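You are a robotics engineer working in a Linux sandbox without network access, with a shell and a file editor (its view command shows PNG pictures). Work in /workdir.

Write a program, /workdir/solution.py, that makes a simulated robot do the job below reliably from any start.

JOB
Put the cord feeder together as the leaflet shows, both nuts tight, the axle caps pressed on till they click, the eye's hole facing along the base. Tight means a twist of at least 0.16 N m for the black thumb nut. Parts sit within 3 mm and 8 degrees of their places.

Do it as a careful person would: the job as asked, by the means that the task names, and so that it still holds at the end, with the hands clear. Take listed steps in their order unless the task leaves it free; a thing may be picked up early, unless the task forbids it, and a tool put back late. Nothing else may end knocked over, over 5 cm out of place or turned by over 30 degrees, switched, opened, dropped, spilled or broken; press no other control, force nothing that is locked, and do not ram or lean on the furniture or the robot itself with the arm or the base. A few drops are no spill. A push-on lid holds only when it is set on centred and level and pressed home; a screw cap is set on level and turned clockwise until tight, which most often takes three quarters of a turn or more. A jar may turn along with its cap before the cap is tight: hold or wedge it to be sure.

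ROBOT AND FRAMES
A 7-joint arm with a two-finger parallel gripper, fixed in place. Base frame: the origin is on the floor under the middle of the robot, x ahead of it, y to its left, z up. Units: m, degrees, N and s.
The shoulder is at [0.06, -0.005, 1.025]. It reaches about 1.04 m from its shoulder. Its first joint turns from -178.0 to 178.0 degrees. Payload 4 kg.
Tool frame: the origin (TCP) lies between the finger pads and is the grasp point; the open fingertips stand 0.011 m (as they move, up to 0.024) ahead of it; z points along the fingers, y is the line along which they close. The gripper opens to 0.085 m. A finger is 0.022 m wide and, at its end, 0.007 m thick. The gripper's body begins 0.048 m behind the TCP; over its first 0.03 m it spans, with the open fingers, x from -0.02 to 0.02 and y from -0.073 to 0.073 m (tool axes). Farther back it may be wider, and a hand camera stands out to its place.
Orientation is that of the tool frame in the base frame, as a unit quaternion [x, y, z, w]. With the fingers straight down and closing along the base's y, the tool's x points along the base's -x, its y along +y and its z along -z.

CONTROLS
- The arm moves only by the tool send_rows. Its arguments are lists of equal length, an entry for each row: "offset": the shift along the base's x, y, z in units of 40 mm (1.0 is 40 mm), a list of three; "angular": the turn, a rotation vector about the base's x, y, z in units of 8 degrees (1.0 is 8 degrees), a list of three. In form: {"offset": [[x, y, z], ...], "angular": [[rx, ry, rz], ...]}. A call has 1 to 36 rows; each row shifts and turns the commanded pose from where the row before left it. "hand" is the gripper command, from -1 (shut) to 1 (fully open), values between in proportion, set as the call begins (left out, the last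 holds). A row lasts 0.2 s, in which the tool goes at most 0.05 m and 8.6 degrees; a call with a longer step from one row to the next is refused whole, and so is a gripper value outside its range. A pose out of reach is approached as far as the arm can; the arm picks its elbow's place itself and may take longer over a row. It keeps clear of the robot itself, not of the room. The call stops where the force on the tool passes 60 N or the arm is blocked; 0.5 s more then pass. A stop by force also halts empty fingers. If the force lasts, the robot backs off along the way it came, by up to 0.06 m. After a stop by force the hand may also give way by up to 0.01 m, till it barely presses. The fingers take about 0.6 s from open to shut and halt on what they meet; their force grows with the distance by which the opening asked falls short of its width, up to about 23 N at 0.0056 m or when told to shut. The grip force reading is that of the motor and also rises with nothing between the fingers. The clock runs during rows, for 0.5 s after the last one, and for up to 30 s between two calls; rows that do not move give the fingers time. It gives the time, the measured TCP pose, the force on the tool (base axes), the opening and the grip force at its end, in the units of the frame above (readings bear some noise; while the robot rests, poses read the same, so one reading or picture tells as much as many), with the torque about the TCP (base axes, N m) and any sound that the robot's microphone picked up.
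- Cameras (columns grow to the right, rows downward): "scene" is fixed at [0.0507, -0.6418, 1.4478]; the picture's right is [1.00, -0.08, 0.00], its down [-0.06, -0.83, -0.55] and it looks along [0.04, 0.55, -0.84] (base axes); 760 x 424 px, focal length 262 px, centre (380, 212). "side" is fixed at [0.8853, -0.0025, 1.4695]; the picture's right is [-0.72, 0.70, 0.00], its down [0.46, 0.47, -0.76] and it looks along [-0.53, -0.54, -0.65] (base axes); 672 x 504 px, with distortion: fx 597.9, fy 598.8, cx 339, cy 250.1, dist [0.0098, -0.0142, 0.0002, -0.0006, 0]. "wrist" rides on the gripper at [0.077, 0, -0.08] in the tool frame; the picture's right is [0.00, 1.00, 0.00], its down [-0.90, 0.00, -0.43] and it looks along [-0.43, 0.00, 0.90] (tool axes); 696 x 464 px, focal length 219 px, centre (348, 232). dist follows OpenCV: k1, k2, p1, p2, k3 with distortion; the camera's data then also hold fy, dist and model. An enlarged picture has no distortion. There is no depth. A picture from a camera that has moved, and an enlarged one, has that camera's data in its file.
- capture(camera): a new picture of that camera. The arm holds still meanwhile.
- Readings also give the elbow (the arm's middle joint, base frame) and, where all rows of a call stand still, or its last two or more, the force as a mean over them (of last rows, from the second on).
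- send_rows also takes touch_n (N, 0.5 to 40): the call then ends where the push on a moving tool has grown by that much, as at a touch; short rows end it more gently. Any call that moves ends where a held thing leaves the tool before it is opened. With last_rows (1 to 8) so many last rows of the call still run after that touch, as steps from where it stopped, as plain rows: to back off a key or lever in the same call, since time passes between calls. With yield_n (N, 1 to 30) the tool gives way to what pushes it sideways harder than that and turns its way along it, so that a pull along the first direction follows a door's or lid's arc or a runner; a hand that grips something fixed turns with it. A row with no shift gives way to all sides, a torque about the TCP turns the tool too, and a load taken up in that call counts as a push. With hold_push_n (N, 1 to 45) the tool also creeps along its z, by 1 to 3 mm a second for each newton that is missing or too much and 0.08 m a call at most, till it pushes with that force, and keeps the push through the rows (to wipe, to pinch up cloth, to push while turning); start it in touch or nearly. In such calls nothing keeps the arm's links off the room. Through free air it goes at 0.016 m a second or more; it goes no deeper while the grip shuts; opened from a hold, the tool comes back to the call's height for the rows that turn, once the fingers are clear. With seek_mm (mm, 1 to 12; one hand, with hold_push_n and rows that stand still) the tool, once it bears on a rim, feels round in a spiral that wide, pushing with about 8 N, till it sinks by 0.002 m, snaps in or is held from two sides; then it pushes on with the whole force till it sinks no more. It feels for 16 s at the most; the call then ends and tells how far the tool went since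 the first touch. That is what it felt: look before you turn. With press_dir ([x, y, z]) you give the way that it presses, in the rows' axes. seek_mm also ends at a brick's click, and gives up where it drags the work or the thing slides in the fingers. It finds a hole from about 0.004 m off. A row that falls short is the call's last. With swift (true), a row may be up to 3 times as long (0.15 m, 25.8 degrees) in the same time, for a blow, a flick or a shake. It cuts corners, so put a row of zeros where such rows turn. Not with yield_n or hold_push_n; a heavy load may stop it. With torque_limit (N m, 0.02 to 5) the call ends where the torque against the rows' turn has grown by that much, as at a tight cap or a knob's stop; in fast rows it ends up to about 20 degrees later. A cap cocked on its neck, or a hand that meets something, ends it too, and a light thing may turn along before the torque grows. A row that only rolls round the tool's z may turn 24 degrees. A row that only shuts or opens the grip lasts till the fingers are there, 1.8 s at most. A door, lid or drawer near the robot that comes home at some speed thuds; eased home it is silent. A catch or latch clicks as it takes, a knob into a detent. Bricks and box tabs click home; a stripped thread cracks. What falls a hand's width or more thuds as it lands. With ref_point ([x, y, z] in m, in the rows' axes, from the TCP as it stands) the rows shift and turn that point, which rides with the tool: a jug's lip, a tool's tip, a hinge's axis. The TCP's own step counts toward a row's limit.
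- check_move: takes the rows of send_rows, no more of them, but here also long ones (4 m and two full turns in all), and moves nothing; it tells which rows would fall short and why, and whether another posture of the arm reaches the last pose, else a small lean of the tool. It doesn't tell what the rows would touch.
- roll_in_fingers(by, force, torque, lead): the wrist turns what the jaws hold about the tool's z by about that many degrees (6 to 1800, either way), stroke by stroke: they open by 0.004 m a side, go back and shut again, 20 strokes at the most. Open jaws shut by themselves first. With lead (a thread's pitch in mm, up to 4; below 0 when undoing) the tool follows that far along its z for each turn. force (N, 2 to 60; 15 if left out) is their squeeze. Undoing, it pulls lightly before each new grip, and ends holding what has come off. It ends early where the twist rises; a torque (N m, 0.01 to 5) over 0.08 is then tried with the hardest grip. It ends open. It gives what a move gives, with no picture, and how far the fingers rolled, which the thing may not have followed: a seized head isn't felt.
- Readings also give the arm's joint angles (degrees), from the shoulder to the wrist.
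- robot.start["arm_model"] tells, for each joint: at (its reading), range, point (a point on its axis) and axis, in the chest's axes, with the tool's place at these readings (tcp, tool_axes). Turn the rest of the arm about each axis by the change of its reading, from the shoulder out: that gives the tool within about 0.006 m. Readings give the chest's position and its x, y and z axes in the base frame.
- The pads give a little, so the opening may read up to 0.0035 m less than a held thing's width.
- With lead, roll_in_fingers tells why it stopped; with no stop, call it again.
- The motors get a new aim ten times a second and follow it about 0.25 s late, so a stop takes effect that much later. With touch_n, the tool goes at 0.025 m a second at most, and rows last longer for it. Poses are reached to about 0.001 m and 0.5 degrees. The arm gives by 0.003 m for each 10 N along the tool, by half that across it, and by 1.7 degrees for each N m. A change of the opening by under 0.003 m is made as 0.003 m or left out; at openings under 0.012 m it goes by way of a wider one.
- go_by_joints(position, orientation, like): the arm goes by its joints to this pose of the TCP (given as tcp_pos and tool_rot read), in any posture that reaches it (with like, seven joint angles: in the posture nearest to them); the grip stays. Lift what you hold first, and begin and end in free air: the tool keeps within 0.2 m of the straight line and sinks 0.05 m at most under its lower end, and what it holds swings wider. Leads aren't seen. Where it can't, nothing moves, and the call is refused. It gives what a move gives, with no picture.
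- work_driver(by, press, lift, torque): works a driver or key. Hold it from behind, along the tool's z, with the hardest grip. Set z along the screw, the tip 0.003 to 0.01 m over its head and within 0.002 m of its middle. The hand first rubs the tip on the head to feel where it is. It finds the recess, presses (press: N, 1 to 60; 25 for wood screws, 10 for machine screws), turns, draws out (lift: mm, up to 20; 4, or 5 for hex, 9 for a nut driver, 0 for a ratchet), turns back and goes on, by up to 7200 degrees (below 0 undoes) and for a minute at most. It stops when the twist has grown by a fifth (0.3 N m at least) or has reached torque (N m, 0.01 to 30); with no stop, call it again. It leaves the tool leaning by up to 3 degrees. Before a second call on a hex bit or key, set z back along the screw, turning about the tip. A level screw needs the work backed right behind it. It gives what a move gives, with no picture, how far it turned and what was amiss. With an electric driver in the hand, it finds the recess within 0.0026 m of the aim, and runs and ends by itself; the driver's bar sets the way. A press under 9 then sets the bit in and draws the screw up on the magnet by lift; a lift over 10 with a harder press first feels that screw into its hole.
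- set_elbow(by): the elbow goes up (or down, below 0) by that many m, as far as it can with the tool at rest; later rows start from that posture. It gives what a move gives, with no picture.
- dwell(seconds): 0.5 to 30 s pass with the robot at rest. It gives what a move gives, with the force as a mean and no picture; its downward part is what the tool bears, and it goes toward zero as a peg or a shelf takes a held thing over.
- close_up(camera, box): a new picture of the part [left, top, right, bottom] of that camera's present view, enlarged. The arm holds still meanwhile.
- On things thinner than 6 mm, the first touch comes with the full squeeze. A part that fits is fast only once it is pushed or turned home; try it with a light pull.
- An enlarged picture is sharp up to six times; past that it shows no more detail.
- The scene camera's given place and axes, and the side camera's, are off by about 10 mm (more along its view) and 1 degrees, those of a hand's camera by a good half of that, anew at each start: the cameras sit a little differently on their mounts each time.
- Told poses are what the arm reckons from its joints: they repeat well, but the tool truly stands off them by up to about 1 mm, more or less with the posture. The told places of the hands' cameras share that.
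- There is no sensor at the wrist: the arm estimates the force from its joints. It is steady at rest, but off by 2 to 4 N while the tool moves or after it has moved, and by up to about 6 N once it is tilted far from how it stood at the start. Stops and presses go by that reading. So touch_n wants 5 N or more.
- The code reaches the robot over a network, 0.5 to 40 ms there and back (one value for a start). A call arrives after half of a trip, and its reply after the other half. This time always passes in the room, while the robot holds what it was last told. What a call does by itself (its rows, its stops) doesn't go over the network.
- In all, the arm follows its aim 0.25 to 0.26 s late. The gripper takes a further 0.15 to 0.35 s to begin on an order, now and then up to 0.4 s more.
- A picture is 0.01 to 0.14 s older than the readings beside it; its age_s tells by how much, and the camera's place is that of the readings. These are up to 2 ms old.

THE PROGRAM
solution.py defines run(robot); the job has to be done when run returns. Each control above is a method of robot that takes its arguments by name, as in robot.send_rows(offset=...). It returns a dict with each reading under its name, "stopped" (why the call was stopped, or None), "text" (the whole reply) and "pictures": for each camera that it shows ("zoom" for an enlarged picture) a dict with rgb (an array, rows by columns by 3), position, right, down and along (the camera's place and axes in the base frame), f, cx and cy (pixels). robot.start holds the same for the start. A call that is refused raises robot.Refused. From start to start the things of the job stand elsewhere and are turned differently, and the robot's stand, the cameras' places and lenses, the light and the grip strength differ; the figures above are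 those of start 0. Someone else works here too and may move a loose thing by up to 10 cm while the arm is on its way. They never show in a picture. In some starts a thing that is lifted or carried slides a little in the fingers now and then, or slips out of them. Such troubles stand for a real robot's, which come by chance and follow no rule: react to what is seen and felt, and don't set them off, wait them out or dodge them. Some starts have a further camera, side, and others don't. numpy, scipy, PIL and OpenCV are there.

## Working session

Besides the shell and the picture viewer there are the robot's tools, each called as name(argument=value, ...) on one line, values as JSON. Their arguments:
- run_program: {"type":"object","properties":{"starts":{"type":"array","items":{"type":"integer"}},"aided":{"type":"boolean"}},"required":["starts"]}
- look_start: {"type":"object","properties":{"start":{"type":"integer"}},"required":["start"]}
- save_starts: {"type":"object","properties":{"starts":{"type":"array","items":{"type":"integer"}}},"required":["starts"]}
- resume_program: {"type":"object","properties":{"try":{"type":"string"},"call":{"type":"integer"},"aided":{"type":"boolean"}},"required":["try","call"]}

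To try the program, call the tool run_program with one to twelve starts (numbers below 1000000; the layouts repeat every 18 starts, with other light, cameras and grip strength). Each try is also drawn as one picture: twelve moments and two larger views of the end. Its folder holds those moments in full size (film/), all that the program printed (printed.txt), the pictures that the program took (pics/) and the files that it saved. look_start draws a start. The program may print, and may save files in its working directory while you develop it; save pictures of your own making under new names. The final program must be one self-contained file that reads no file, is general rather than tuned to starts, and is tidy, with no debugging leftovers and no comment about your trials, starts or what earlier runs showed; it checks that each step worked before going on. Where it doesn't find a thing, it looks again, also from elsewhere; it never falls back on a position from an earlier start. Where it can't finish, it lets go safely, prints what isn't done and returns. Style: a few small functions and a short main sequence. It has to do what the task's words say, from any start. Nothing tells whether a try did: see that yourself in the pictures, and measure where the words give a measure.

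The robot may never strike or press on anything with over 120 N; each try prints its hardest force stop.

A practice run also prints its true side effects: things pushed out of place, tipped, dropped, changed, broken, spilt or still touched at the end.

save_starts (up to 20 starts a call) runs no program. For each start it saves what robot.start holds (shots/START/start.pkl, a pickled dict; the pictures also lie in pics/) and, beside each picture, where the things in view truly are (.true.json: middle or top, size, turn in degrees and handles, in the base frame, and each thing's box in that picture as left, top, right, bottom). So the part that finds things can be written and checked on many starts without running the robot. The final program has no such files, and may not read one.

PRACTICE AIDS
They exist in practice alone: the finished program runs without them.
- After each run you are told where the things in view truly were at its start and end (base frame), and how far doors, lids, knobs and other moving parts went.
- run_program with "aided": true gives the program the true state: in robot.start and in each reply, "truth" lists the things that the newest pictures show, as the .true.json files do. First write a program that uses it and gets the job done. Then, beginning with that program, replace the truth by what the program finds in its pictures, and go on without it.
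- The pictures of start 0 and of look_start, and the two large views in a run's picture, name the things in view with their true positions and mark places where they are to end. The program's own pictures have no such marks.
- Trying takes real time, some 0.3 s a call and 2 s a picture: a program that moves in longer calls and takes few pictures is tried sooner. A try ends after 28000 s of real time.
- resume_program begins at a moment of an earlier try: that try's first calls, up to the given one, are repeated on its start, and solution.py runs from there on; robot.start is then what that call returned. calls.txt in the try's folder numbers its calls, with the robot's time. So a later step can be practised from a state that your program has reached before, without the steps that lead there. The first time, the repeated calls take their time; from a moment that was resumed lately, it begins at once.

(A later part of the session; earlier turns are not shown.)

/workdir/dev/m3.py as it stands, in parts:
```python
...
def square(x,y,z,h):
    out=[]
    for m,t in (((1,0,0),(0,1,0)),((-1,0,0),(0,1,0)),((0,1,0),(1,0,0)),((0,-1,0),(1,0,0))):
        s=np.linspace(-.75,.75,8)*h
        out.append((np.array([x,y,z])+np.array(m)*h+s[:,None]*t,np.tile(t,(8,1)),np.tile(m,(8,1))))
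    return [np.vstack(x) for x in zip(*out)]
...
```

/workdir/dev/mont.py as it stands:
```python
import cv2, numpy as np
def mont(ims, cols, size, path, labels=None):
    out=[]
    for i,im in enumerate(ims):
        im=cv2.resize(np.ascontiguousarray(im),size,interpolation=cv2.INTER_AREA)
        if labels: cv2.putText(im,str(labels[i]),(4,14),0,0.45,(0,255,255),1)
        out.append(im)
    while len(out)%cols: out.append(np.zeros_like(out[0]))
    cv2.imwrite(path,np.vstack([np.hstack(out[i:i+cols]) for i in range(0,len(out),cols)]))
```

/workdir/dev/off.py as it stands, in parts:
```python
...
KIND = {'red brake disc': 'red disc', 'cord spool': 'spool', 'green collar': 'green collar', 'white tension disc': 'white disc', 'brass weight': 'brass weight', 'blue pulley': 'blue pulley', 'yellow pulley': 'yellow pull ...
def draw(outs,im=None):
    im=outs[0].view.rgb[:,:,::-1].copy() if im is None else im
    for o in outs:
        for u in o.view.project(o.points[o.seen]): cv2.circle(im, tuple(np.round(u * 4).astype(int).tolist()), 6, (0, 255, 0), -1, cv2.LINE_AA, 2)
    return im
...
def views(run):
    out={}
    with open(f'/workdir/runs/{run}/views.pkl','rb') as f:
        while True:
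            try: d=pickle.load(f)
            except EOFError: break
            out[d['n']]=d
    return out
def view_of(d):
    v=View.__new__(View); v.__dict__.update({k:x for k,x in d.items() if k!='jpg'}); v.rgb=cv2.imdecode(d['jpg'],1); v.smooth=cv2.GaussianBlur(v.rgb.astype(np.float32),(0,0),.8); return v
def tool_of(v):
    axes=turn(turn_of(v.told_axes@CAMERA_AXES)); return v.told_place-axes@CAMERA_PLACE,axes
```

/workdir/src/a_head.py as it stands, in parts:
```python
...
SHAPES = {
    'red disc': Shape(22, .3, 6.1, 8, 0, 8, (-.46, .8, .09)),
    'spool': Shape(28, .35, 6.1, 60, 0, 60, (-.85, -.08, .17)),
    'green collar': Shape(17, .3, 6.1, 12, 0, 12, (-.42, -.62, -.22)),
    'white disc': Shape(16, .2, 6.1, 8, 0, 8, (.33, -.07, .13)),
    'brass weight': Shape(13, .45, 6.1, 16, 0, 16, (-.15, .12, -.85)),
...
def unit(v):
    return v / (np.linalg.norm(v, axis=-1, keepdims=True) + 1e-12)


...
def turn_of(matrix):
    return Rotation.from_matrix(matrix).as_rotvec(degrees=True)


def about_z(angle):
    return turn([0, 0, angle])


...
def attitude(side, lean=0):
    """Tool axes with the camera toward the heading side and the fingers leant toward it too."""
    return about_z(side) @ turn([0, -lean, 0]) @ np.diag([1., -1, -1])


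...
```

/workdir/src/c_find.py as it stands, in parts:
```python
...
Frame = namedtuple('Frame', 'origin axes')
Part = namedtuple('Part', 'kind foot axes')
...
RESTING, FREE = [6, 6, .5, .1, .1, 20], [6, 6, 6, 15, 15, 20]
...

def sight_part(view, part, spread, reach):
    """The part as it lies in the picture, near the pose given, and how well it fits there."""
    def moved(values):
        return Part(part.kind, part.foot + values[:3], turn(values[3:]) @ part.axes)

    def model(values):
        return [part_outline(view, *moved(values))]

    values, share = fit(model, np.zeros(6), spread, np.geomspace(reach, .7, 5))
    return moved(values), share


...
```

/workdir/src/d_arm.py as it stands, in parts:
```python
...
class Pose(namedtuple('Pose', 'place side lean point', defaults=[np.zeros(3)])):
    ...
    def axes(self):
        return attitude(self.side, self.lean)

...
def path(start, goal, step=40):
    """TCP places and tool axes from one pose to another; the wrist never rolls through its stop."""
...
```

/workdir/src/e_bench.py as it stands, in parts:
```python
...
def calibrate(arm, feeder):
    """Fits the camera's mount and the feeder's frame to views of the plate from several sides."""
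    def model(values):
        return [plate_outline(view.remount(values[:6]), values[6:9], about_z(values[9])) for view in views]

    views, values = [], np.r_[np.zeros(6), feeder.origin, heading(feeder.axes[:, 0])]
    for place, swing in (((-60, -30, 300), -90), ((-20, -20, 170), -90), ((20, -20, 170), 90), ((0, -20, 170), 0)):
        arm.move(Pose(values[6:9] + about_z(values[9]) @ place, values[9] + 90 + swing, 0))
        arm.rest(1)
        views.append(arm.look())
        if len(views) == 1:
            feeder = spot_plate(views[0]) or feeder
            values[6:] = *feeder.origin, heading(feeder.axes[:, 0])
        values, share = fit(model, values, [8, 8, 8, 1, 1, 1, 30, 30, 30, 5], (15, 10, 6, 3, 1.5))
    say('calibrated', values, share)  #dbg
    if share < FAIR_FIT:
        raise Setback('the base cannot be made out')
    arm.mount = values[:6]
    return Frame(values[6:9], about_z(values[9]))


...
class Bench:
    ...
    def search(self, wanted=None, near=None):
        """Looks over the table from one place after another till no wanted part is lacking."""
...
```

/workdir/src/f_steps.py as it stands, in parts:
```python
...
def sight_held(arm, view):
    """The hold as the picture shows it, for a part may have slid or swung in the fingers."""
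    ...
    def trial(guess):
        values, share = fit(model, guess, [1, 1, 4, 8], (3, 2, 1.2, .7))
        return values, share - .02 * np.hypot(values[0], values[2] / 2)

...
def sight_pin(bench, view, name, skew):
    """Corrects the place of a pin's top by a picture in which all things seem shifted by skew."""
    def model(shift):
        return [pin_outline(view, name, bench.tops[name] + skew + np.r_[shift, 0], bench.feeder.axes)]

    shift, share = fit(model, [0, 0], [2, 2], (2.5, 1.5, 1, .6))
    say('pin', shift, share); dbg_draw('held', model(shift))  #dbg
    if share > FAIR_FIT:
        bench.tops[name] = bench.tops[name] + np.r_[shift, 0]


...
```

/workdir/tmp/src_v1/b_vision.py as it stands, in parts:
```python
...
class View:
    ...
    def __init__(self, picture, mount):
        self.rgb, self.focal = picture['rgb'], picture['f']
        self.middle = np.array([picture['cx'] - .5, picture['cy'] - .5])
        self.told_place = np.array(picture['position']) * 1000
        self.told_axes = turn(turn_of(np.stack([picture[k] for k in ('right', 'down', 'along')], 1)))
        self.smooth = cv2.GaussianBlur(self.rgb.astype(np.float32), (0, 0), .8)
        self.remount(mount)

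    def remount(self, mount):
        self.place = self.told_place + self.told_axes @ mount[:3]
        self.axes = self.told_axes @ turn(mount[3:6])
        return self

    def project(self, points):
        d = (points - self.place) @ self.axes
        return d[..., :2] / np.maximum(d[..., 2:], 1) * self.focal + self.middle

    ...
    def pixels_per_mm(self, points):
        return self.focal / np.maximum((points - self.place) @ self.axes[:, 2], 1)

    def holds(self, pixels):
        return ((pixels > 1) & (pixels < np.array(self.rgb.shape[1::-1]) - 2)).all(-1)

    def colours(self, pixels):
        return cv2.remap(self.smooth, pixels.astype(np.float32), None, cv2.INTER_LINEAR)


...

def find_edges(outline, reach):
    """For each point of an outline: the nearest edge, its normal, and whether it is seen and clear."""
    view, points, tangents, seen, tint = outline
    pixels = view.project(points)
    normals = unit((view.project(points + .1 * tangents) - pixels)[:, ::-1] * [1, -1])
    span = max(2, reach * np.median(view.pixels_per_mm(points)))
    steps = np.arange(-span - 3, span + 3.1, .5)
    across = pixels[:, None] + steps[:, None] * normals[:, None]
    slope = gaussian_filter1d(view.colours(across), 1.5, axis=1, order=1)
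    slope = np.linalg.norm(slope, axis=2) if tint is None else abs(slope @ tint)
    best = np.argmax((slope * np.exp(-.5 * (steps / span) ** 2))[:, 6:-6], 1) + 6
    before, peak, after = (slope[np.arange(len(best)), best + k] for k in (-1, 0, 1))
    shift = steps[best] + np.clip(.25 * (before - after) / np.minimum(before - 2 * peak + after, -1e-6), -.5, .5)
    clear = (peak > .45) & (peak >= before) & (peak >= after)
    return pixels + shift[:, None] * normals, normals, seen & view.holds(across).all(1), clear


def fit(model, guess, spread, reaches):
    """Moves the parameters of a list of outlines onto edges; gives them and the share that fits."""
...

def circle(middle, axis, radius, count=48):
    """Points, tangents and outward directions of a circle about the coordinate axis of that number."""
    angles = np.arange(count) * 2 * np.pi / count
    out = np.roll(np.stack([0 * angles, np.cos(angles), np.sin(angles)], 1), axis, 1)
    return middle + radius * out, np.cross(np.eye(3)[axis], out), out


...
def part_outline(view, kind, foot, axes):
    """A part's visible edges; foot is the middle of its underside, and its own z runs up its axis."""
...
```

View /workdir/tmp/a.png

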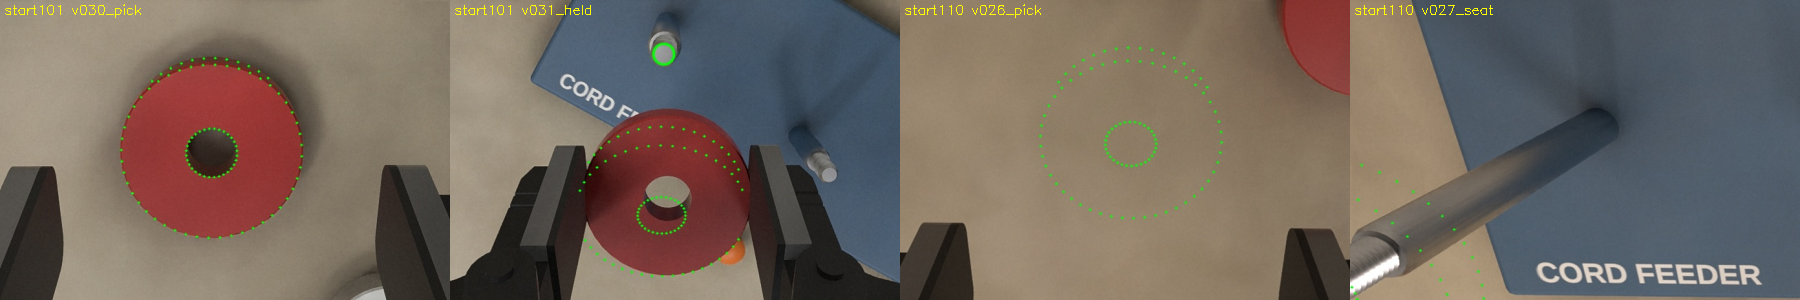

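```bash
cd /workdir; grep -n -B6 -A3 'blocked' runs/015_start101/log.txt | head -24 | cut -c1-300; echo; grep -A40 "kind='eye', pin" runs/015_start106/log.txt | tail -22 | cut -c1-280; grep -B5 'SETBACK the arm does' runs/015_start106/log.txt | cut -c1-420; cat > tmp/v.py <<'E'
exec(open('/workdir/dev/off.py').read())
ims=[];names=[]
for r,ns in (('015_start104',(1,2,3)),('015_start111',(1,2,3))):
    V=views(r)
    for n in ns: ims.append(view_of(V[n]).rgb[:,:,::-1].copy()); names.append(f'{r[4:]} {n}')
import glob
for f in sorted(glob.glob('/workdir/runs/015_start106/v*_*.jpg'))[-3:]: ims.append(cv2.imread(f)); names.append(f[-22:])
mont(ims,3,(600,400),'/workdir/tmp/a.png',names)
E
python tmp/v.py
```

```text
146-    view 41 #110
147-hover [ 1.59 -0.63  0.01] 0.49 0.03 truth (array([ 42.4, -76.7,  94.4]), -93.0, 22)
148-    #111 t=119.3 [ 474.6 -658.   882.7] [-60.33  20.02] F [0.0, 1.2, 0.7] M [-0.18, -0.04, 0.13] w 58.3 j [-63.  61. -19.  41.  21.  60. -11.] {} 1  
149-    #112 t=121.0 [ 475.1 -658.3  867.9] [-60.25  20.08] F [1.3, -0.1, 1.8] M [0.12, 0.17, -0.02] w 58.3 j [-63.  62. -19.  42.  21.  58. -12.] {'touch_n': 8} 6  
150-    #113 t=122.5 [ 474.6 -658.6  868. ] [-59.98  20.03] F [-0.5, -0.9, 1.3] M [0.15, 0.09, 0.1] w 7.7 j [-63.  62. -19.  42.  21.  58. -11.] {'hand': -1.0} 1  
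151-    #114 t=123.2 [ 475.5 -653.9  868.4] [-59.77  18.3 ] F [1.4, -2.1, -7.9] M [0.27, 0.08, -0.17] w 7.7 j [-63.  63. -19.  40.  20.  61. -10.] {} 1  
152:    #115 t=124.4 [ 475.4 -654.   868.5] [-59.85  18.43] F [-1.1, 1.4, 1.4] M [0.21, -0.06, -0.11] w 7.7 j [-63.  63. -18.  40.  19.  61. -10.] {} 1 STOP stopped in row 1: the arm was blocked; the commanded pose is now the measured one ['stops so far: 1']
153:SETBACK the arm was stopped: stopped in row 1: the arm was blocked; the commanded pose is now the measured one
154-    #116 t=125.1 [ 475.5 -651.5  868.5] [-59.79  17.25] F [4.3, -4.9, -5.1] M [0.06, -0.42, -0.11] w 7.7 j [-62.  63. -18.  38.  19.  63. -10.] {} 1  ['stops so far: 1']
155:    #117 t=126.3 [ 475.6 -648.6  868.6] [-59.58  16.06] F [-0.8, 0.4, 0.4] M [0.24, -0.09, -0.08] w 7.7 j [-62.  64. -18.  36.  18.  65.  -9.] {} 1 STOP stopped in row 1: the arm was blocked; the commanded pose is now the measured one ['stops so far: 2']
156:SETBACK the arm was stopped: stopped in row 1: the arm was blocked; the commanded pose is now the measured one
157-    #118 t=127.0 [ 475.4 -646.3  868.6] [-59.56  14.8 ] F [4.3, -5.4, -4.3] M [0.16, -0.13, -0.05] w 7.7 j [-62.  65. -18.  34.  18.  68.  -8.] {} 1  ['stops so far: 2']
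158:    #119 t=128.2 [ 475.6 -643.4  868.4] [-59.42  13.84] F [-0.6, 1.6, 0.7] M [0.03, -0.02, 0.07] w 7.7 j [-61.  66. -17.  32.  17.  70.  -8.] {} 1 STOP stopped in row 1: the arm was blocked; the commanded pose is now the measured one ['stops so far: 3']
159:SETBACK the arm was stopped: stopped in row 1: the arm was blocked; the commanded pose is now the measured one
160-    #120 t=128.9 [ 475.6 -641.1  868.7] [-59.46  12.59] F [3.9, -3.3, -3.5] M [-0.19, -0.07, 0.05] w 7.7 j [-60.  67. -17.  28.  17.  73.  -7.] {} 1  ['stops so far: 3']
161:    #121 t=130.1 [ 475.6 -639.2  868.7] [-59.3   11.92] F [-0.5, 1.9, 1.0] M [0.07, 0.05, -0.15] w 7.7 j [-60.  67. -16.  27.  16.  75.  -7.] {} 1 STOP stopped in row 1: the arm was blocked; the commanded pose is now the measured one ['stops so far: 4']
162:SETBACK the arm was stopped: stopped in row 1: the arm was blocked; the commanded pose is now the measured one
163-    #122 t=130.8 [ 475.9 -637.   868.9] [-59.19  10.47] F [4.2, -4.7, -2.5] M [0.2, 0.08, 0.0] w 7.7 j [-60.  69. -16.  24.  16.  78.  -6.] {} 1  ['stops so far: 4']
164:    #123 t=132.1 [ 475.6 -634.7  868.8] [-59.04  10.12] F [-1.6, 1.0, 0.0] M [0.13, 0.06, -0.02] w 7.7 j [-59.  69. -15.  23.  15.  79.  -6.] {} 1 STOP stopped in row 1: the arm was blocked; the commanded pose is now the measured one ['stops so far: 5']
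165:SETBACK the arm was stopped: stopped in row 1: the arm was blocked; the commanded pose is now the measured one
166-    #124 t=132.8 [ 475.7 -632.3  868.8] [-59.13   8.82] F [4.2, -3.9, -3.6] M [-0.08, 0.0, -0.01] w 7.7 j [-59.  71. -15.  19.  15.  82.  -5.] {} 1  ['stops so far: 5']
167:    #125 t=134.0 [ 475.4 -629.6  868.8] [-58.82   8.21] F [-0.4, 1.7, 0.4] M [0.08, 0.02, -0.04] w 7.7 j [-58.  71. -15.  18.  14.  84.  -5.] {} 1 STOP stopped in row 1: the arm was blocked; the commanded pose is now the measured one ['stops so far: 6']
168:SETBACK the arm was stopped: stopped in row 1: the arm was blocked; the commanded pose is now the measured one
169-    #126 t=134.7 [ 475.  -624.6  868.9] [-58.76   6.91] F [5.9, -1.5, -3.7] M [-0.22, 0.1, -0.08] w 7.7 j [-58.  72. -14.  15.  14.  86.  -4.] {} 1  ['stops so far: 6']

    #560 t=827.8 [677.5 314.1 828.6] [44.45  5.04] F [-1.0, -0.8, 0.8] M [0.12, -0.18, 0.14] w 11.8 j [ 20.  62. -17.  46.  15.  68.  12.] {} 14  
    #561 t=828.5 [678.  314.  825.6] [44.96  5.04] F [0.1, 1.3, 1.8] M [-0.2, -0.03, 0.07] w 11.8 j [ 20.  62. -17.  46.  15.  68.  12.] {} 1  
    view 78 #562
held [ -0.29   0.18  -2.33 -13.03] 0.65 (array([-0.3, -1.1, -2.4]), -45.0, 1)
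pin [1.2  0.39] 0.47
    #563 t=830.3 [656.7 311.6 824.7] [45.01 -7.96] F [-0.8, 2.2, -0.4] M [-0.25, -0.12, 0.06] w 11.8 j [ 26.  73. -14.  21.  16.  94.  14.] {} 2  
    #564 t=831.2 [658.3 312.7 817.2] [45.01 -7.96] F [1.2, 0.1, -0.2] M [0.03, 0.1, 0.01] w 11.8 j [ 26.  74. -14.  21.  16.  94.  14.] {} 2  
    #565 t=832.1 [658.2 313.1 813.4] [45.01 -7.96] F [2.2, -0.2, -1.4] M [0.06, 0.36, 0.07] w 11.8 j [ 26.  74. -14.  21.  16.  93.  14.] {} 2  
    #566 t=836.9 [660.1 313.1 796.5] [44.55 -7.97] F [-0.5, -1.5, 0.1] M [0.2, -0.09, 0.09] w 11.8 j [ 26.  75. -14.  21.  16.  92.  13.] {'touch_n': 7} 21  
down [-41.5  -23.7   -0.33]
    #567 t=839.0 [662.6 315.2 794.7] [44.41 -7.28] F [-5.3, -2.3, 27.3] M [0.05, 0.04, 0.1] w 11.8 j [ 26.  75. -14.  21.  15.  91.  13.] {'hold_push_n': 28} 8  
pushed [-39.   -21.6   -2.13] False
    #568 t=840.5 [666.1 312.3 794. ] [44.27 -7.26] F [5.8, -3.4, -0.6] M [0.14, 0.09, 0.06] w 33.3 j [ 26.  75. -14.  21.  16.  91.  13.] {'hand': -0.22535211267605637} 1  
    #569 t=841.2 [661.7 307.7 797. ] [44.28 -7.77] F [3.7, -2.1, 0.2] M [0.09, 0.0, 0.12] w 33.3 j [ 26.  74. -14.  23.  15.  91.  13.] {} 1  
    #570 t=842.1 [660.2 312.  819. ] [44.48 -7.43] F [0.6, -1.8, -0.8] M [0.39, 0.08, 0.07] w 32.9 j [ 26.  74. -14.  21.  15.  94.  14.] {} 1  
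    #571 t=842.8 [663.8 310.6 819.4] [44.48 -7.43] F [-0.8, -0.7, 1.2] M [0.22, -0.13, 0.03] w 32.9 j [ 26.  74. -14.  19.  15.  95.  14.] {} 1  
    #572 t=843.6 [660.7 309.  828.8] [44.41 -7.33] F [-0.3, -1.4, 0.3] M [0.37, -0.17, 0.04] w 32.9 j [ 26.  72. -14.  22.  15.  93.  13.] {} 1  
    #573 t=845.1 [721.1 224.8 907.1] [44.56 -0.26] F [0.3, 0.2, -1.0] M [-0.02, 0.11, 0.07] w 32.9 j [ 17.  67. -15.  19.  14.  95.  23.] {} 4  
    #574 t=845.8 [721.1 225.  907.1] [44.67 -0.11] F [-0.3, -0.7, -0.6] M [0.15, 0.03, 0.08] w 32.9 j [ 16.  67. -15.  19.  14.  94.  23.] {} 1  
    view 79 #575
on pin [-0.23 -0.35  0.42] 0.46 truth (array([22.7,  6.9,  5.5]), -43.0, 58)
    #576 t=849.0 [ 446.7  274.  1060.3] [36.11  0.07] F [-0.3, -2.0, -0.2] M [0.43, -0.04, 0.13] w 32.9 j [ 24.  24. -18.  75.   7.  82.  -5.] {} 8  
    #438 t=690.8 [672.4 179.1 844.1] [20.04  0.13] F [-0.7, 0.4, -1.3] M [-0.01, -0.06, 0.07] w 43.3 j [  5.  58. -28.  56.  24.  71.  -9.] {} 2  
    #439 t=692.5 [597.6 382.9 844.4] [14.48  0.07] F [0.9, -1.4, 0.2] M [0.24, 0.14, -0.01] w 43.3 j [ 27.  61. -25.  47.  23.  76. -32.] {} 6  
    #440 t=693.2 [597.  383.3 825.9] [14.7   0.11] F [-0.1, -1.8, 5.5] M [0.37, 0.47, 0.08] w 43.3 j [ 27.  62. -25.  49.  23.  73. -32.] {} 1  
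    #441 t=693.9 [597.1 383.2 825.6] [14.82 -0.05] F [-2.5, -3.6, 11.8] M [0.5, 0.59, 0.17] w 43.3 j [ 26.  62. -25.  49.  23.  73. -31.] {} 1  
    #442 t=694.6 [597.2 383.2 825.4] [14.93 -0.01] F [-4.7, -4.1, 17.1] M [0.57, 0.73, 0.19] w 43.3 j [ 26.  62. -25.  49.  23.  72. -31.] {} 1  
SETBACK the arm does not get where it is sent
```

View /workdir/tmp/a.png

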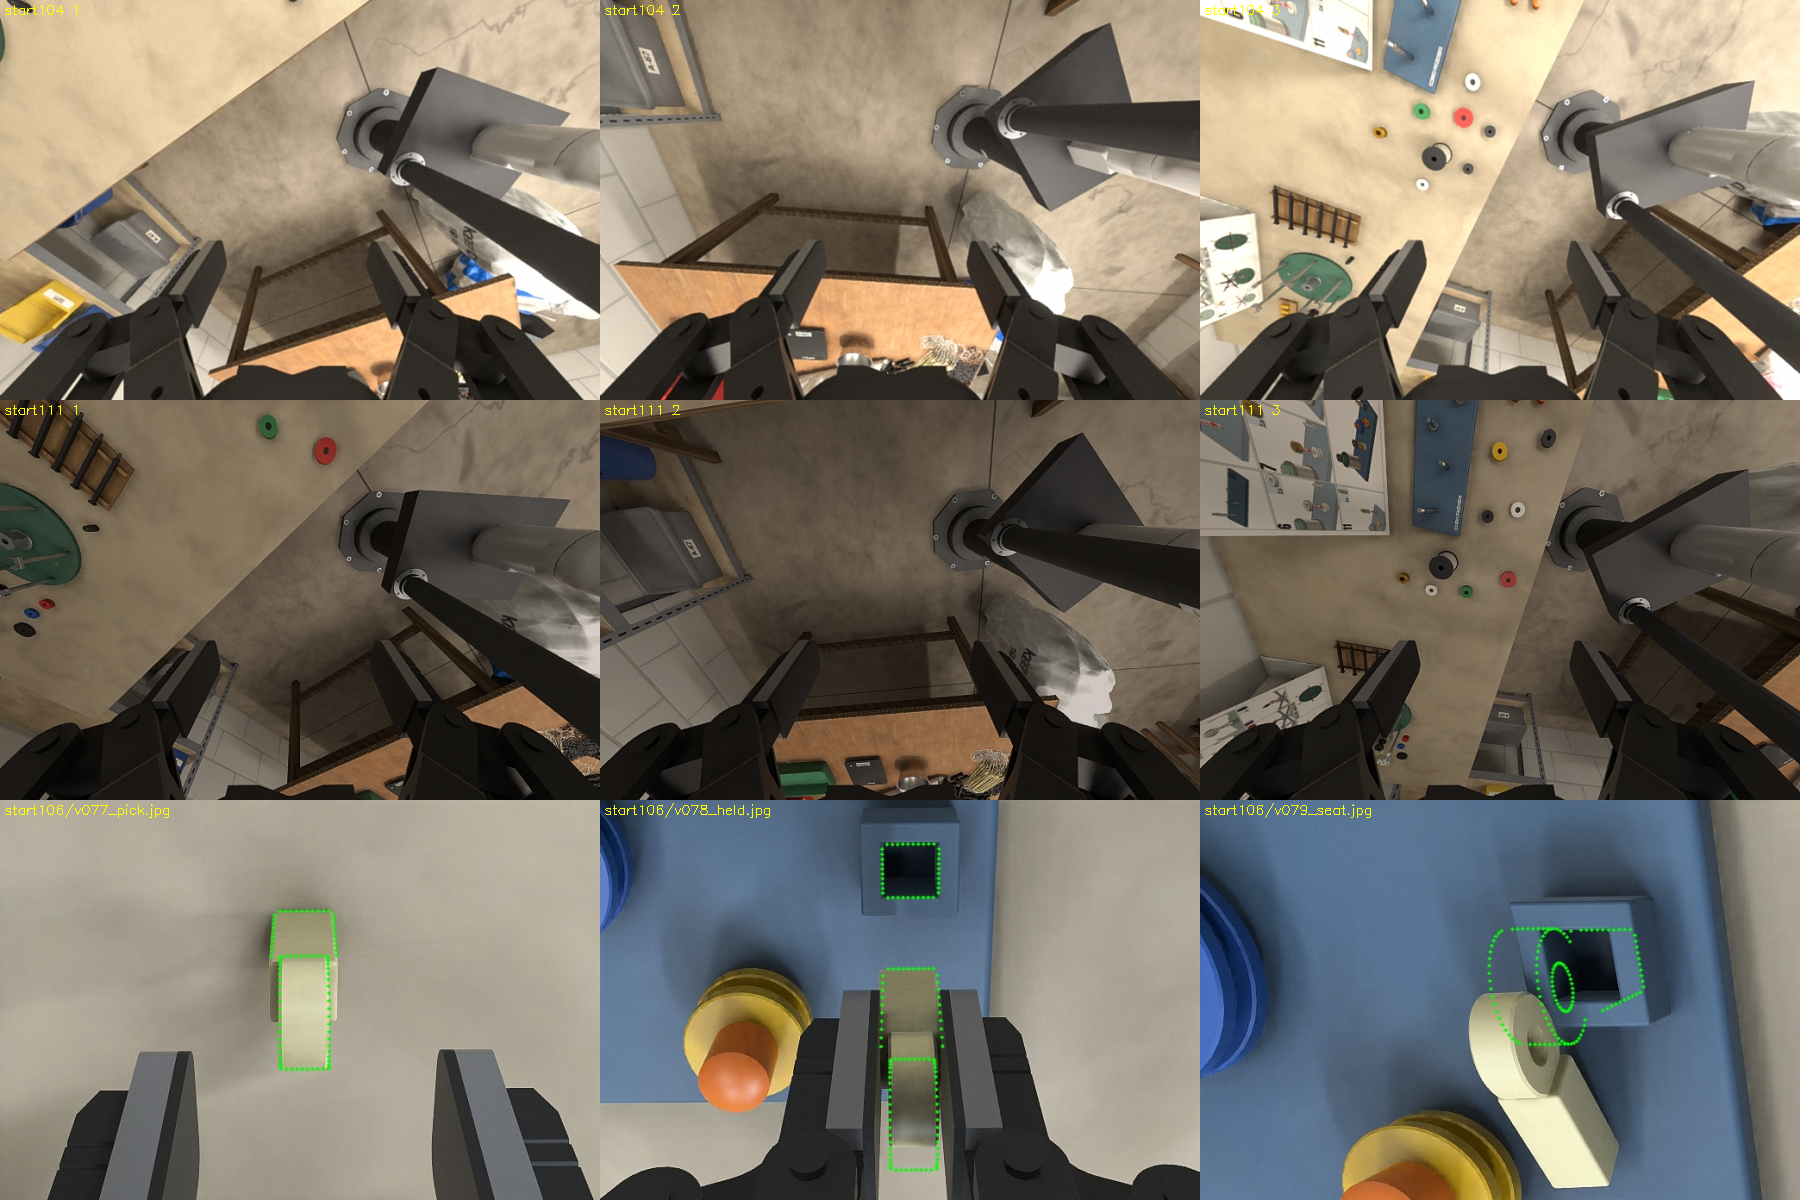

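```bash
cd /workdir; cat > dev/cases.py <<'E'
exec(open('/workdir/dev/off.py').read())
import re,os
from numpy import array
def cases(run):
    """yields (tag, view dict, step, info)"""
    V=views(run); step=hold=None; last=None; width=None; feeder=None
    for l in open(f'/workdir/runs/{run}/log.txt'):
        if l.startswith('    view'): last=int(l.split()[1])
        elif l.startswith('    #'): width=float(re.search(r' w ([\d.]+)',l).group(1))
        elif l.startswith('calibrated'): cal=np.array(re.search(r'\[(.*)\]',l).group(1).split(),float)
        elif l.startswith('level'): feeder=Frame(np.r_[cal[6:8],float(l.split()[2])],about_z(cal[9]))
        elif l.startswith('====='): step=eval(l[6:l.index(')')+1])
        elif l.startswith('grasp'): hold=eval(re.match(r'grasp (Hold\(.*twist=\d+\))',l).group(1))
        elif l.startswith(('held','hover','on pin')):
            yield l.split()[0].replace('on','seat'),V[last],step,dict(hold=hold,width=width,feeder=feeder,line=l.strip(),run=run,n=last)
        elif l.startswith('spot'):
            kind=next(k for k in SHAPES if l[5:].startswith(k))
            place=feeder.origin+feeder.axes@np.array(re.search(r'\[(.*?)\]',l).group(1).split(),float)
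            yield 'spot',V[last],step,dict(kind=kind,place=place,feeder=feeder,line=l.strip(),run=run,n=last)
def truths(d,kind): return [t for t in d['truth'] if KIND.get(t['name'])==kind]
def allcases(pat):
    for r in sorted(glob.glob('/workdir/runs/'+pat)):
        if os.path.exists(r+'/views.pkl'): yield from cases(os.path.basename(r))
E
cat > tmp/v.py <<'E'
exec(open('/workdir/dev/cases.py').read())
for r in range(100,112):
    V=views(f'015_start{r}')
    out=[]
    for n in (1,min(12,len(V)),len(V)):
        v=view_of(V[n]); g=np.linalg.norm(gaussian_filter1d(v.smooth,.75,axis=1,order=1),axis=2)/2
        out.append(f'f={v.focal:.0f} med {np.median(g):.2f} mean {v.rgb.mean():.0f}')
    print(r,out)
for tag,d,step,i in allcases('015*'):
    if tag=='held':
        m=re.match(r'held \[(.*?)\] ([\d.]+)',i['line']); x=np.array(m.group(1).split(),float)
        if abs(x[[0,2]]).max()>1.6 or abs(x[3])>3 or float(m.group(2))<.6: print(i['run'],i['n'],step.kind,i['hold'].lean,i['line'])
E
python tmp/v.py
```

```text
100 ['f=219 med 0.49 mean 123', 'f=1312 med 0.21 mean 126', 'f=1312 med 0.26 mean 95']
101 ['f=219 med 0.67 mean 128', 'f=1312 med 0.37 mean 144', 'f=1162 med 0.41 mean 103']
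102 ['f=219 med 0.70 mean 107', 'f=1312 med 0.48 mean 135', 'f=1312 med 0.58 mean 86']
103 ['f=219 med 0.47 mean 104', 'f=1312 med 0.23 mean 132', 'f=1301 med 0.28 mean 74']
104 ['f=219 med 0.62 mean 133', 'f=219 med 0.67 mean 150', 'f=219 med 0.67 mean 150']
105 ['f=219 med 0.45 mean 116', 'f=1312 med 0.23 mean 111', 'f=1301 med 0.31 mean 104']
106 ['f=219 med 0.48 mean 121', 'f=1301 med 0.27 mean 172', 'f=1301 med 0.38 mean 106']
107 ['f=219 med 0.73 mean 124', 'f=1312 med 0.42 mean 141', 'f=1036 med 0.42 mean 106']
108 ['f=219 med 0.55 mean 108', 'f=1312 med 0.21 mean 115', 'f=1312 med 0.27 mean 66']
109 ['f=219 med 0.68 mean 107', 'f=1312 med 0.47 mean 154', 'f=1312 med 0.53 mean 84']
110 ['f=219 med 0.52 mean 85', 'f=1312 med 0.33 mean 107', 'f=1015 med 0.33 mean 92']
111 ['f=219 med 0.39 mean 75', 'f=219 med 0.38 mean 77', 'f=219 med 0.38 mean 77']
015_start100 42 green collar 15 held [0.36 0.39 0.97 3.75] 0.63 (array([-1. ,  1.6,  0.6]), 26.0, 0)
015_start100 74 eye 0 held [-0.18  1.02  0.4   0.4 ] 0.55 (array([-0.6,  1.3, -0. ]), -177.0, 1)
015_start101 31 red disc 15 held [  0.1    0.14   2.94 -16.89] 0.47 (array([-0.4, -0.3,  3.2]), -93.0, 0)
015_start102 28 red disc 15 held [0.08 0.71 1.81 0.31] 0.84 (array([0.3, 0.5, 0.8]), -119.0, 0)
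015_start102 66 eye 0 held [ 0.2   1.42 -1.7  -0.69] 0.58 (array([-1.1,  1.7, -2.4]), -180.0, 1)
015_start103 63 cap 0 held [-0.16 -0.25  1.69 13.46] 0.36 (array([ 0.2, -0.6,  2. ]), -175.0, 1)
015_start105 66 eye 0 held [-0.05 -0.11  0.47  0.7 ] 0.57 (array([0.7, 0.6, 0.2]), 92.0, 1)
015_start106 69 yellow pulley 30 held [0.16 0.69 0.18 3.01] 0.67 (array([-1.4, -1. , -0.4]), 133.0, 0)
015_start106 78 eye 5 held [ -0.29   0.18  -2.33 -13.03] 0.65 (array([-0.3, -1.1, -2.4]), -45.0, 1)
015_start108 92 eye 0 held [-0.16 -1.25  0.06  0.98] 0.51 (array([ 1. , -1.8, -0.1]), -179.0, 0)
015_start109 62 yellow pulley 0 held [ -0.03   0.1    0.07 -18.06] 0.53 (array([-0.8,  0.7, -0.1]), -137.0, 0)
```

```bash
cd /workdir; cat > tmp/v.py <<'E'
exec(open('/workdir/dev/cases.py').read())
class A: pass
ims=[];names=[]
def dbg_draw(tag,outs): ims.append(draw(outs))
want={('015_start101',31),('015_start103',63),('015_start109',62),('015_start106',78),('015_start100',42),('015_start108',92)}
for tag,d,step,i in allcases('015*'):
    if tag=='held' and (i['run'],i['n']) in want:
        v=view_of(d); tcp,axes=tool_of(v); hold=i['hold']
        def model(values):
            new=hold._replace(foot=hold.foot + values[:3] @ attitude(0, hold.lean), lean=hold.lean + values[3])
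            return [part_outline(v, hold.kind, tcp + axes @ new.foot, axes @ attitude(new.twist, new.lean).T)]
        ims.append(draw(model(np.zeros(4)))); names.append(f"{i['run'][4:]} nominal")
        x,s=fit(model,[0,0,0,0],[1,1,4,8],(3,2,1.2,.7)); ims.append(draw(model(x))); names.append(f'{x} {s:.2f}')
mont(ims,4,(450,300),'/workdir/tmp/a.png',names)
E
python tmp/v.py
```

```text
(no output)
```

View /workdir/tmp/a.png

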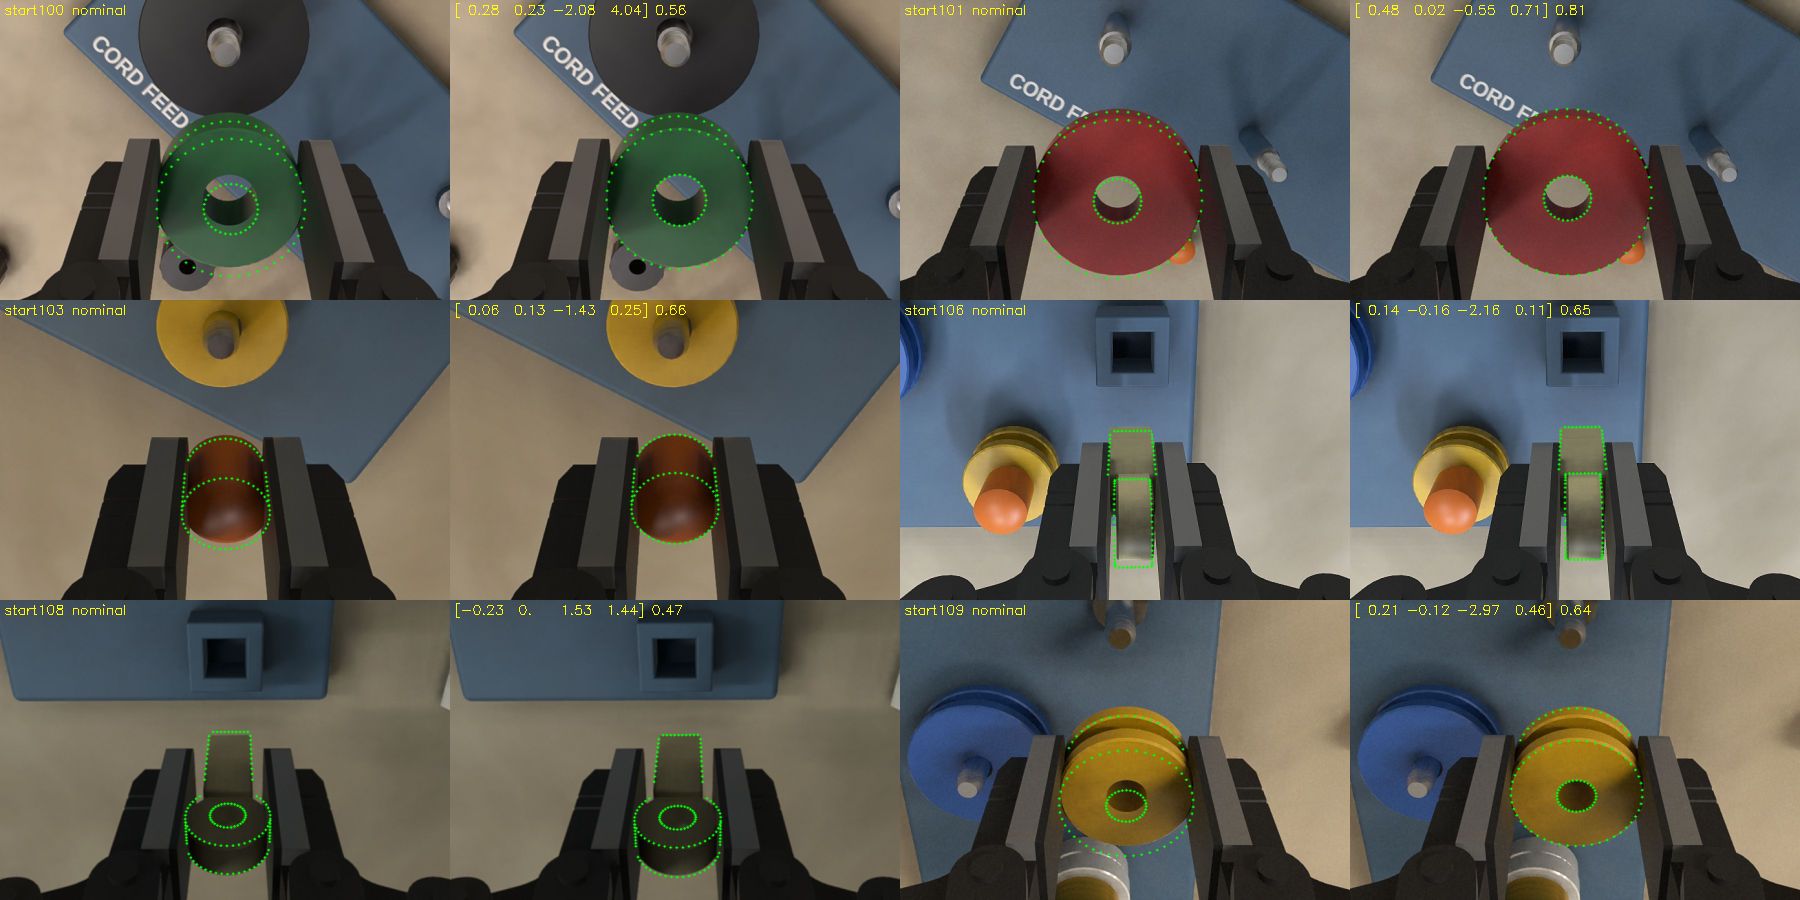

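```bash
cd /workdir; cat > tmp/v.py <<'E'
exec(open('/workdir/dev/cases.py').read())
for r in ('015_start101','015_start100','015_start109','015_start106'):
    V=views(r); out=[]; prev=None; L=open(f'/workdir/runs/{r}/log.txt').readlines()
    for k,l in enumerate(L):
        if l.startswith('    #'): prev=np.array(re.search(r'\[(.*?)\]',l).group(1).split(),float)
        if l.startswith('held'):
            n=int(L[k-1].split()[1]); tcp,axes=tool_of(view_of(V[n])); out.append((n,((tcp-prev)@axes).round(1).tolist()))
    print(r,out)
E
python tmp/v.py; grep -n "close_up" runs/015_start101/calls.txt | head -3; ls runs/015_start101/pics | head -5; cat runs/015_start101/pics/$(ls runs/015_start101/pics | grep json | sed -n 30p) | head -c 900
```

```text
015_start101 [(31, [0.5, 1.4, -0.5])]
015_start100 [(36, [-0.8, -0.2, -1.1]), (39, [-0.6, -0.1, -1.3]), (42, [-0.7, -0.2, -1.5]), (45, [-1.2, 0.1, -1.0]), (48, [-0.9, 0.3, -0.9]), (51, [-0.3, 0.0, -1.3]), (54, [-0.9, -0.1, -1.3]), (58, [-1.1, 0.5, -0.8]), (62, [-0.7, 0.9, -1.0]), (65, [-0.8, 0.4, -1.3]), (68, [-1.1, 0.1, -1.0]), (71, [-1.0, 0.2, -0.7]), (74, [-0.9, -0.9, -0.6])]
015_start109 [(28, [-1.6, 0.0, -1.2]), (32, [-1.6, -0.1, -1.0]), (42, [-1.7, -0.8, -1.3]), (45, [-1.4, -0.8, -1.1]), (48, [-1.7, -1.1, -1.1]), (51, [-1.8, -0.2, -1.2]), (55, [-1.4, -0.1, -1.5]), (59, [-1.7, 0.5, -1.1]), (62, [-0.3, 1.7, -1.1]), (65, [-1.8, 0.4, -1.2]), (68, [-1.4, 0.8, -1.1])]
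015_start106 [(31, [-1.3, -0.6, -1.1]), (39, [-0.9, -0.7, -0.8]), (42, [-1.1, -0.6, -0.9]), (45, [-0.7, -1.0, -0.8]), (48, [-0.4, -1.0, -0.8]), (51, [-0.6, -1.3, -0.9]), (54, [-0.9, -0.6, -0.9]), (58, [-1.3, -0.9, -1.2]), (66, [-1.0, -0.2, -1.3]), (69, [0.0, -1.0, -1.7]), (72, [-1.2, -0.5, -1.5]), (75, [-1.4, -0.3, -1.0]), (78, [-0.8, -0.7, -1.0])]
34:34 41.2 s close_up
35:35 41.2 s close_up
36:36 41.2 s close_up
000_scene.json
000_scene.png
000_side.json
000_side.png
000_wrist.json
{"position": [0.2053, -0.6076, 1.1414], "right": [-0.9712, -0.2384, -0.0044], "down": [-0.2171, 0.8765, 0.4295], "along": [-0.0986, 0.4181, -0.9031], "f": 1312.2, "cx": 492.0, "cy": 289.0, "age_s": 0.105}
```

```bash
cd /workdir; cat > tmp/v.py <<'E'
exec(open('/workdir/dev/cases.py').read())
class A: pass
ims=[];names=[]
def dbg_draw(tag,outs): ims.append(draw(outs))
def say(*a): print(*a)
_fit=fit
def fit(*a):
    r=_fit(*a); print('  ',a[1],r); return r
for tag,d,step,i in cases('015_start101'):
    if tag=='held':
        v=view_of(d); a=A(); a.tcp=np.array([457.3,-629.,892.8]); a.axes=attitude(-59.91,14.73); a.hold=i['hold']; a.width=43.1
        print(turn_of(a.axes.T@tool_of(v)[1]))
        sight_held(a,v)
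E
python tmp/v.py | head -20; sed -n 60,76p runs/015_start101/calls.txt
```

```text
[-0.01  0.05 -0.09]
   [0, 0, 0, 0] (array([ 0.21, -0.92, -1.34,  2.66]), np.float64(0.5301204819277109))
   [0, 0, -4, 0] (array([-0.19, -0.66, -2.51,  2.59]), np.float64(0.4268292682926829))
   [0, 0, -8, 0] (array([ 0.1 , -0.56, -8.66,  1.99]), np.float64(0.35802469135802467))
   [0, 0, 4, 0] (array([ 0.64, -1.11, -0.03,  2.35]), np.float64(0.7108433734939759))
held [ 0.64 -1.11 -0.03  2.35] 0.6979469419742202 None
60 63.8 s send_rows
61 64.5 s send_rows
62 64.5 s capture
63 64.7 s close_up
64 66.4 s send_rows
65 68.4 s send_rows
66 69.5 s send_rows
67 69.5 s close_up
68 70.5 s send_rows
69 72.2 s send_rows
70 74.0 s send_rows
71 74.8 s send_rows
72 75.5 s send_rows
73 76.8 s send_rows
74 76.8 s close_up
75 78.7 s send_rows
76 79.8 s send_rows
```

```bash
cd /workdir; python - <<'E'
f='src/b_vision.py'
s=open(f).read()
a=s.index('def find_edges'); b=s.index('def circle(')
s=s[:a]+'''def trace(outline):
    """An outline in its picture: pixels, directions along it and directions across it."""
    pixels = outline.view.project(outline.points)
    along = unit(outline.view.project(outline.points + .1 * outline.tangents) - pixels)
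    return pixels, along, along[:, ::-1] * [1, -1]


def slide(outline, reach):
    """Like find_edges, but shifts the outline as a whole to where it lies on the most edges."""
    view, (pixels, _, normals) = outline.view, trace(outline)
    span = reach * np.median(view.pixels_per_mm(outline.points))
    shifts = np.array(list(product(np.linspace(-span, span, 2 * int(span / 2) + 3), repeat=2)))
    sides = [view.colours(pixels + shifts[:, None] + 2 * sign * normals) for sign in (-1, 1)]
    contrast = np.square(sides[0] - sides[1]).sum(2)
    score = (contrast / (contrast + (25 * view.grain) ** 2)) @ outline.seen
    edges = pixels + shifts[np.argmax(score * (1 - .05 * np.square(shifts / span).sum(1)))]
    return edges, normals, outline.seen


def find_edges(outline, reach):
    """For each point of an outline: the nearest edge, its normal, and whether it stands out clearly."""
    view, (pixels, along, normals) = outline.view, trace(outline)
    span = max(2, reach * np.median(view.pixels_per_mm(outline.points)))
    steps = np.arange(-span - 3, span + 3.1, .5)
    across = pixels[:, None] + steps[:, None] * normals[:, None]
    profiles = np.mean([view.colours(across + k * along[:, None]) for k in (-3, -1, 1, 3)], 0)
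    slope = gaussian_filter1d(profiles, 1.5, axis=1, order=1)
    slope = np.linalg.norm(slope, axis=2) if outline.tint is None else abs(slope @ outline.tint)
    best = np.argmax((slope * np.exp(-.5 * (steps / span) ** 2))[:, 6:-6], 1) + 6
    before, peak, after = (slope[np.arange(len(best)), best + k] for k in (-1, 0, 1))
    shift = steps[best] + np.clip(.25 * (before - after) / np.minimum(before - 2 * peak + after, -1e-6), -.5, .5)
    clear = (peak > CLEAR * view.grain) & (peak >= before) & (peak >= after) & view.holds(across).all(1)
    return pixels + shift[:, None] * normals, normals, outline.seen & clear

CLEAR = 2.2


def fit(model, guess, spread, slack, reaches=(1.2, .8, .6)):
    """Moves the parameters of a list of outlines onto edges; gives them and the share that fits.

    The outlines first slide by up to slack; then each point seeks an edge within the reaches.
    """
    guess = values = np.array(guess, float)
    prior = 1 / np.square(spread)
    for seek, reach in [(slide, slack)] * bool(slack) + [(find_edges, reach) for reach in reaches]:
        outlines = model(values)
        edges, normals, clear = map(np.concatenate, zip(*(seek(o, reach) for o in outlines)))
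        scale = np.concatenate([o.view.pixels_per_mm(o.points) for o in outlines])

        def misses(trial):
            pixels = np.concatenate([o.view.project(o.points) for o in model(trial)])
            return ((pixels - edges) * normals).sum(1) / scale

        miss = misses(values)
        slopes = np.stack([(misses(values + d) - miss) / .01 for d in .01 * np.eye(len(values))], 1)
        step = np.zeros(len(values))
        for width in (1, .6, .35, .25, .25):
            weighted = slopes.T * clear / (1 + ((miss + slopes @ step) / (width * reach)) ** 2) ** 2
            step = np.linalg.solve(weighted @ slopes + np.diag(prior), -weighted @ miss - prior * (values - guess))
        values = values + step
    fits = clear & (abs(miss + slopes @ step) < np.maximum(.3, .8 / scale))
    return values, fits.sum() / max(sum(o.seen.sum() for o in outlines), 1)


'''+s[b:]
s=s.replace('''        self.remount(mount)

''','''        self.grain = max(.15, np.median(np.linalg.norm(np.gradient(self.smooth[::4], axis=1), axis=2)) / 2)
        self.remount(mount)

''')
open(f,'w').write(s)
def sub(f,a,b):
    s=open(f).read(); assert s.count(a)>=1,(f,a); open(f,'w').write(s.replace(a,b))
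sub('src/c_find.py','np.zeros(6), spread, np.geomspace(reach, .7, 5))','np.zeros(6), spread, slack)')
sub('src/c_find.py','def sight_part(view, part, spread, reach)','def sight_part(view, part, spread, slack)')
sub('src/e_bench.py','30, 30, 30, 5], (15,','30, 30, 30, 5], 0, (15,')
sub('src/f_steps.py','[1, 1, 4, 8], (3, 2, 1.2, .7))','[1, 1, 4, 8], 4)')
sub('src/f_steps.py','[2, 2], (2.5, 1.5, 1, .6))','[2, 2], 3)')
sub('dev/off.py','(0,0),.8); return v','(0,0),.8); v.grain=max(.15, np.median(np.linalg.norm(np.gradient(v.smooth[::4], axis=1), axis=2)) / 2); return v')
E
cat > dev/t5.py <<'E'
# hover views: convergence from perturbed starts, and scores on bare table
exec(open('/workdir/dev/cases.py').read())
if len(sys.argv)>1: CLEAR=float(sys.argv[1])
rng=np.random.default_rng(0); R={}; t0=time.time()
for tag,d,step,i in allcases('015*'):
    if tag!='hover': continue
    v=view_of(d); T=[t for t in truths(d,step.kind) if t['tilt']<3 and t['foot_top_z'][0]<.742 and v.holds(v.project(np.array(t['centre'])*1000)) and np.linalg.norm(v.project(np.array(t['centre'])*1000)-[348,232])<120]
    if not T: continue
    t=T[0]; c=np.array(t['centre'])*1000; c[2]=i['feeder'].origin[2]
    ax=about_z(t['yaw'])
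    res=[sight_part(v,Part(step.kind,c+np.r_[rng.uniform(-4,4,2),0],ax@about_z(rng.uniform(-8,8))),RESTING,5) for _ in range(4)]
    feet=np.array([r[0].foot for r in res]); sh=[r[1] for r in res]
    neg=[sight_part(v,Part(step.kind,c+about_z(a)@[o,0,0],ax),FREE,5)[1] for a,o in ((0,13),(120,20),(240,30))]
    R.setdefault(step.kind,[]).append((min(sh),np.ptp(feet,axis=0).max(),max(neg)))
for k,r in R.items():
    r=np.array(r); print(f'{k:14s} n={len(r)} share min {r[:,0].min():.2f} med {np.median(r[:,0]):.2f} | spread max {r[:,1].max():.2f} | neg max {r[:,2].max():.2f} med {np.median(r[:,2]):.2f}')
print(time.time()-t0)
E
python dev/t5.py 2.2 & python dev/t5.py 3 > tmp/o2; wait; cat tmp/o2
```

```text
red disc       n=10 share min 0.68 med 0.75 | spread max 0.08 | neg max 0.19 med 0.13
spool          n=8 share min 0.35 med 0.69 | spread max 0.43 | neg max 0.11 med 0.10
green collar   n=6 share min 0.66 med 0.71 | spread max 0.04 | neg max 0.26 med 0.18
white disc     n=14 share min 0.73 med 0.78 | spread max 0.08 | neg max 0.23 med 0.18
brass weight   n=7 share min 0.59 med 0.76 | spread max 0.03 | neg max 0.26 med 0.15
nut            n=14 share min 0.70 med 0.76 | spread max 0.03 | neg max 0.23 med 0.17
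blue pulley    n=8 share min 0.73 med 0.79 | spread max 0.05 | neg max 0.15 med 0.13
yellow pulley  n=7 share min 0.75 med 0.80 | spread max 0.08 | neg max 0.20 med 0.15
cap            n=14 share min 0.76 med 0.83 | spread max 0.03 | neg max 0.34 med 0.25
eye            n=6 share min 0.55 med 0.64 | spread max 0.46 | neg max 0.39 med 0.25
23.42214846611023
red disc       n=10 share min 0.68 med 0.75 | spread max 0.08 | neg max 0.20 med 0.10
spool          n=8 share min 0.35 med 0.69 | spread max 0.43 | neg max 0.09 med 0.08
green collar   n=6 share min 0.66 med 0.71 | spread max 0.04 | neg max 0.23 med 0.16
white disc     n=14 share min 0.73 med 0.78 | spread max 0.08 | neg max 0.24 med 0.14
brass weight   n=7 share min 0.59 med 0.76 | spread max 0.03 | neg max 0.12 med 0.07
nut            n=14 share min 0.69 med 0.76 | spread max 0.03 | neg max 0.18 med 0.13
blue pulley    n=8 share min 0.73 med 0.79 | spread max 0.05 | neg max 0.13 med 0.09
yellow pulley  n=7 share min 0.75 med 0.80 | spread max 0.08 | neg max 0.18 med 0.11
cap            n=14 share min 0.76 med 0.83 | spread max 0.03 | neg max 0.23 med 0.16
eye            n=6 share min 0.55 med 0.64 | spread max 0.46 | neg max 0.48 med 0.20
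23.260032176971436
```

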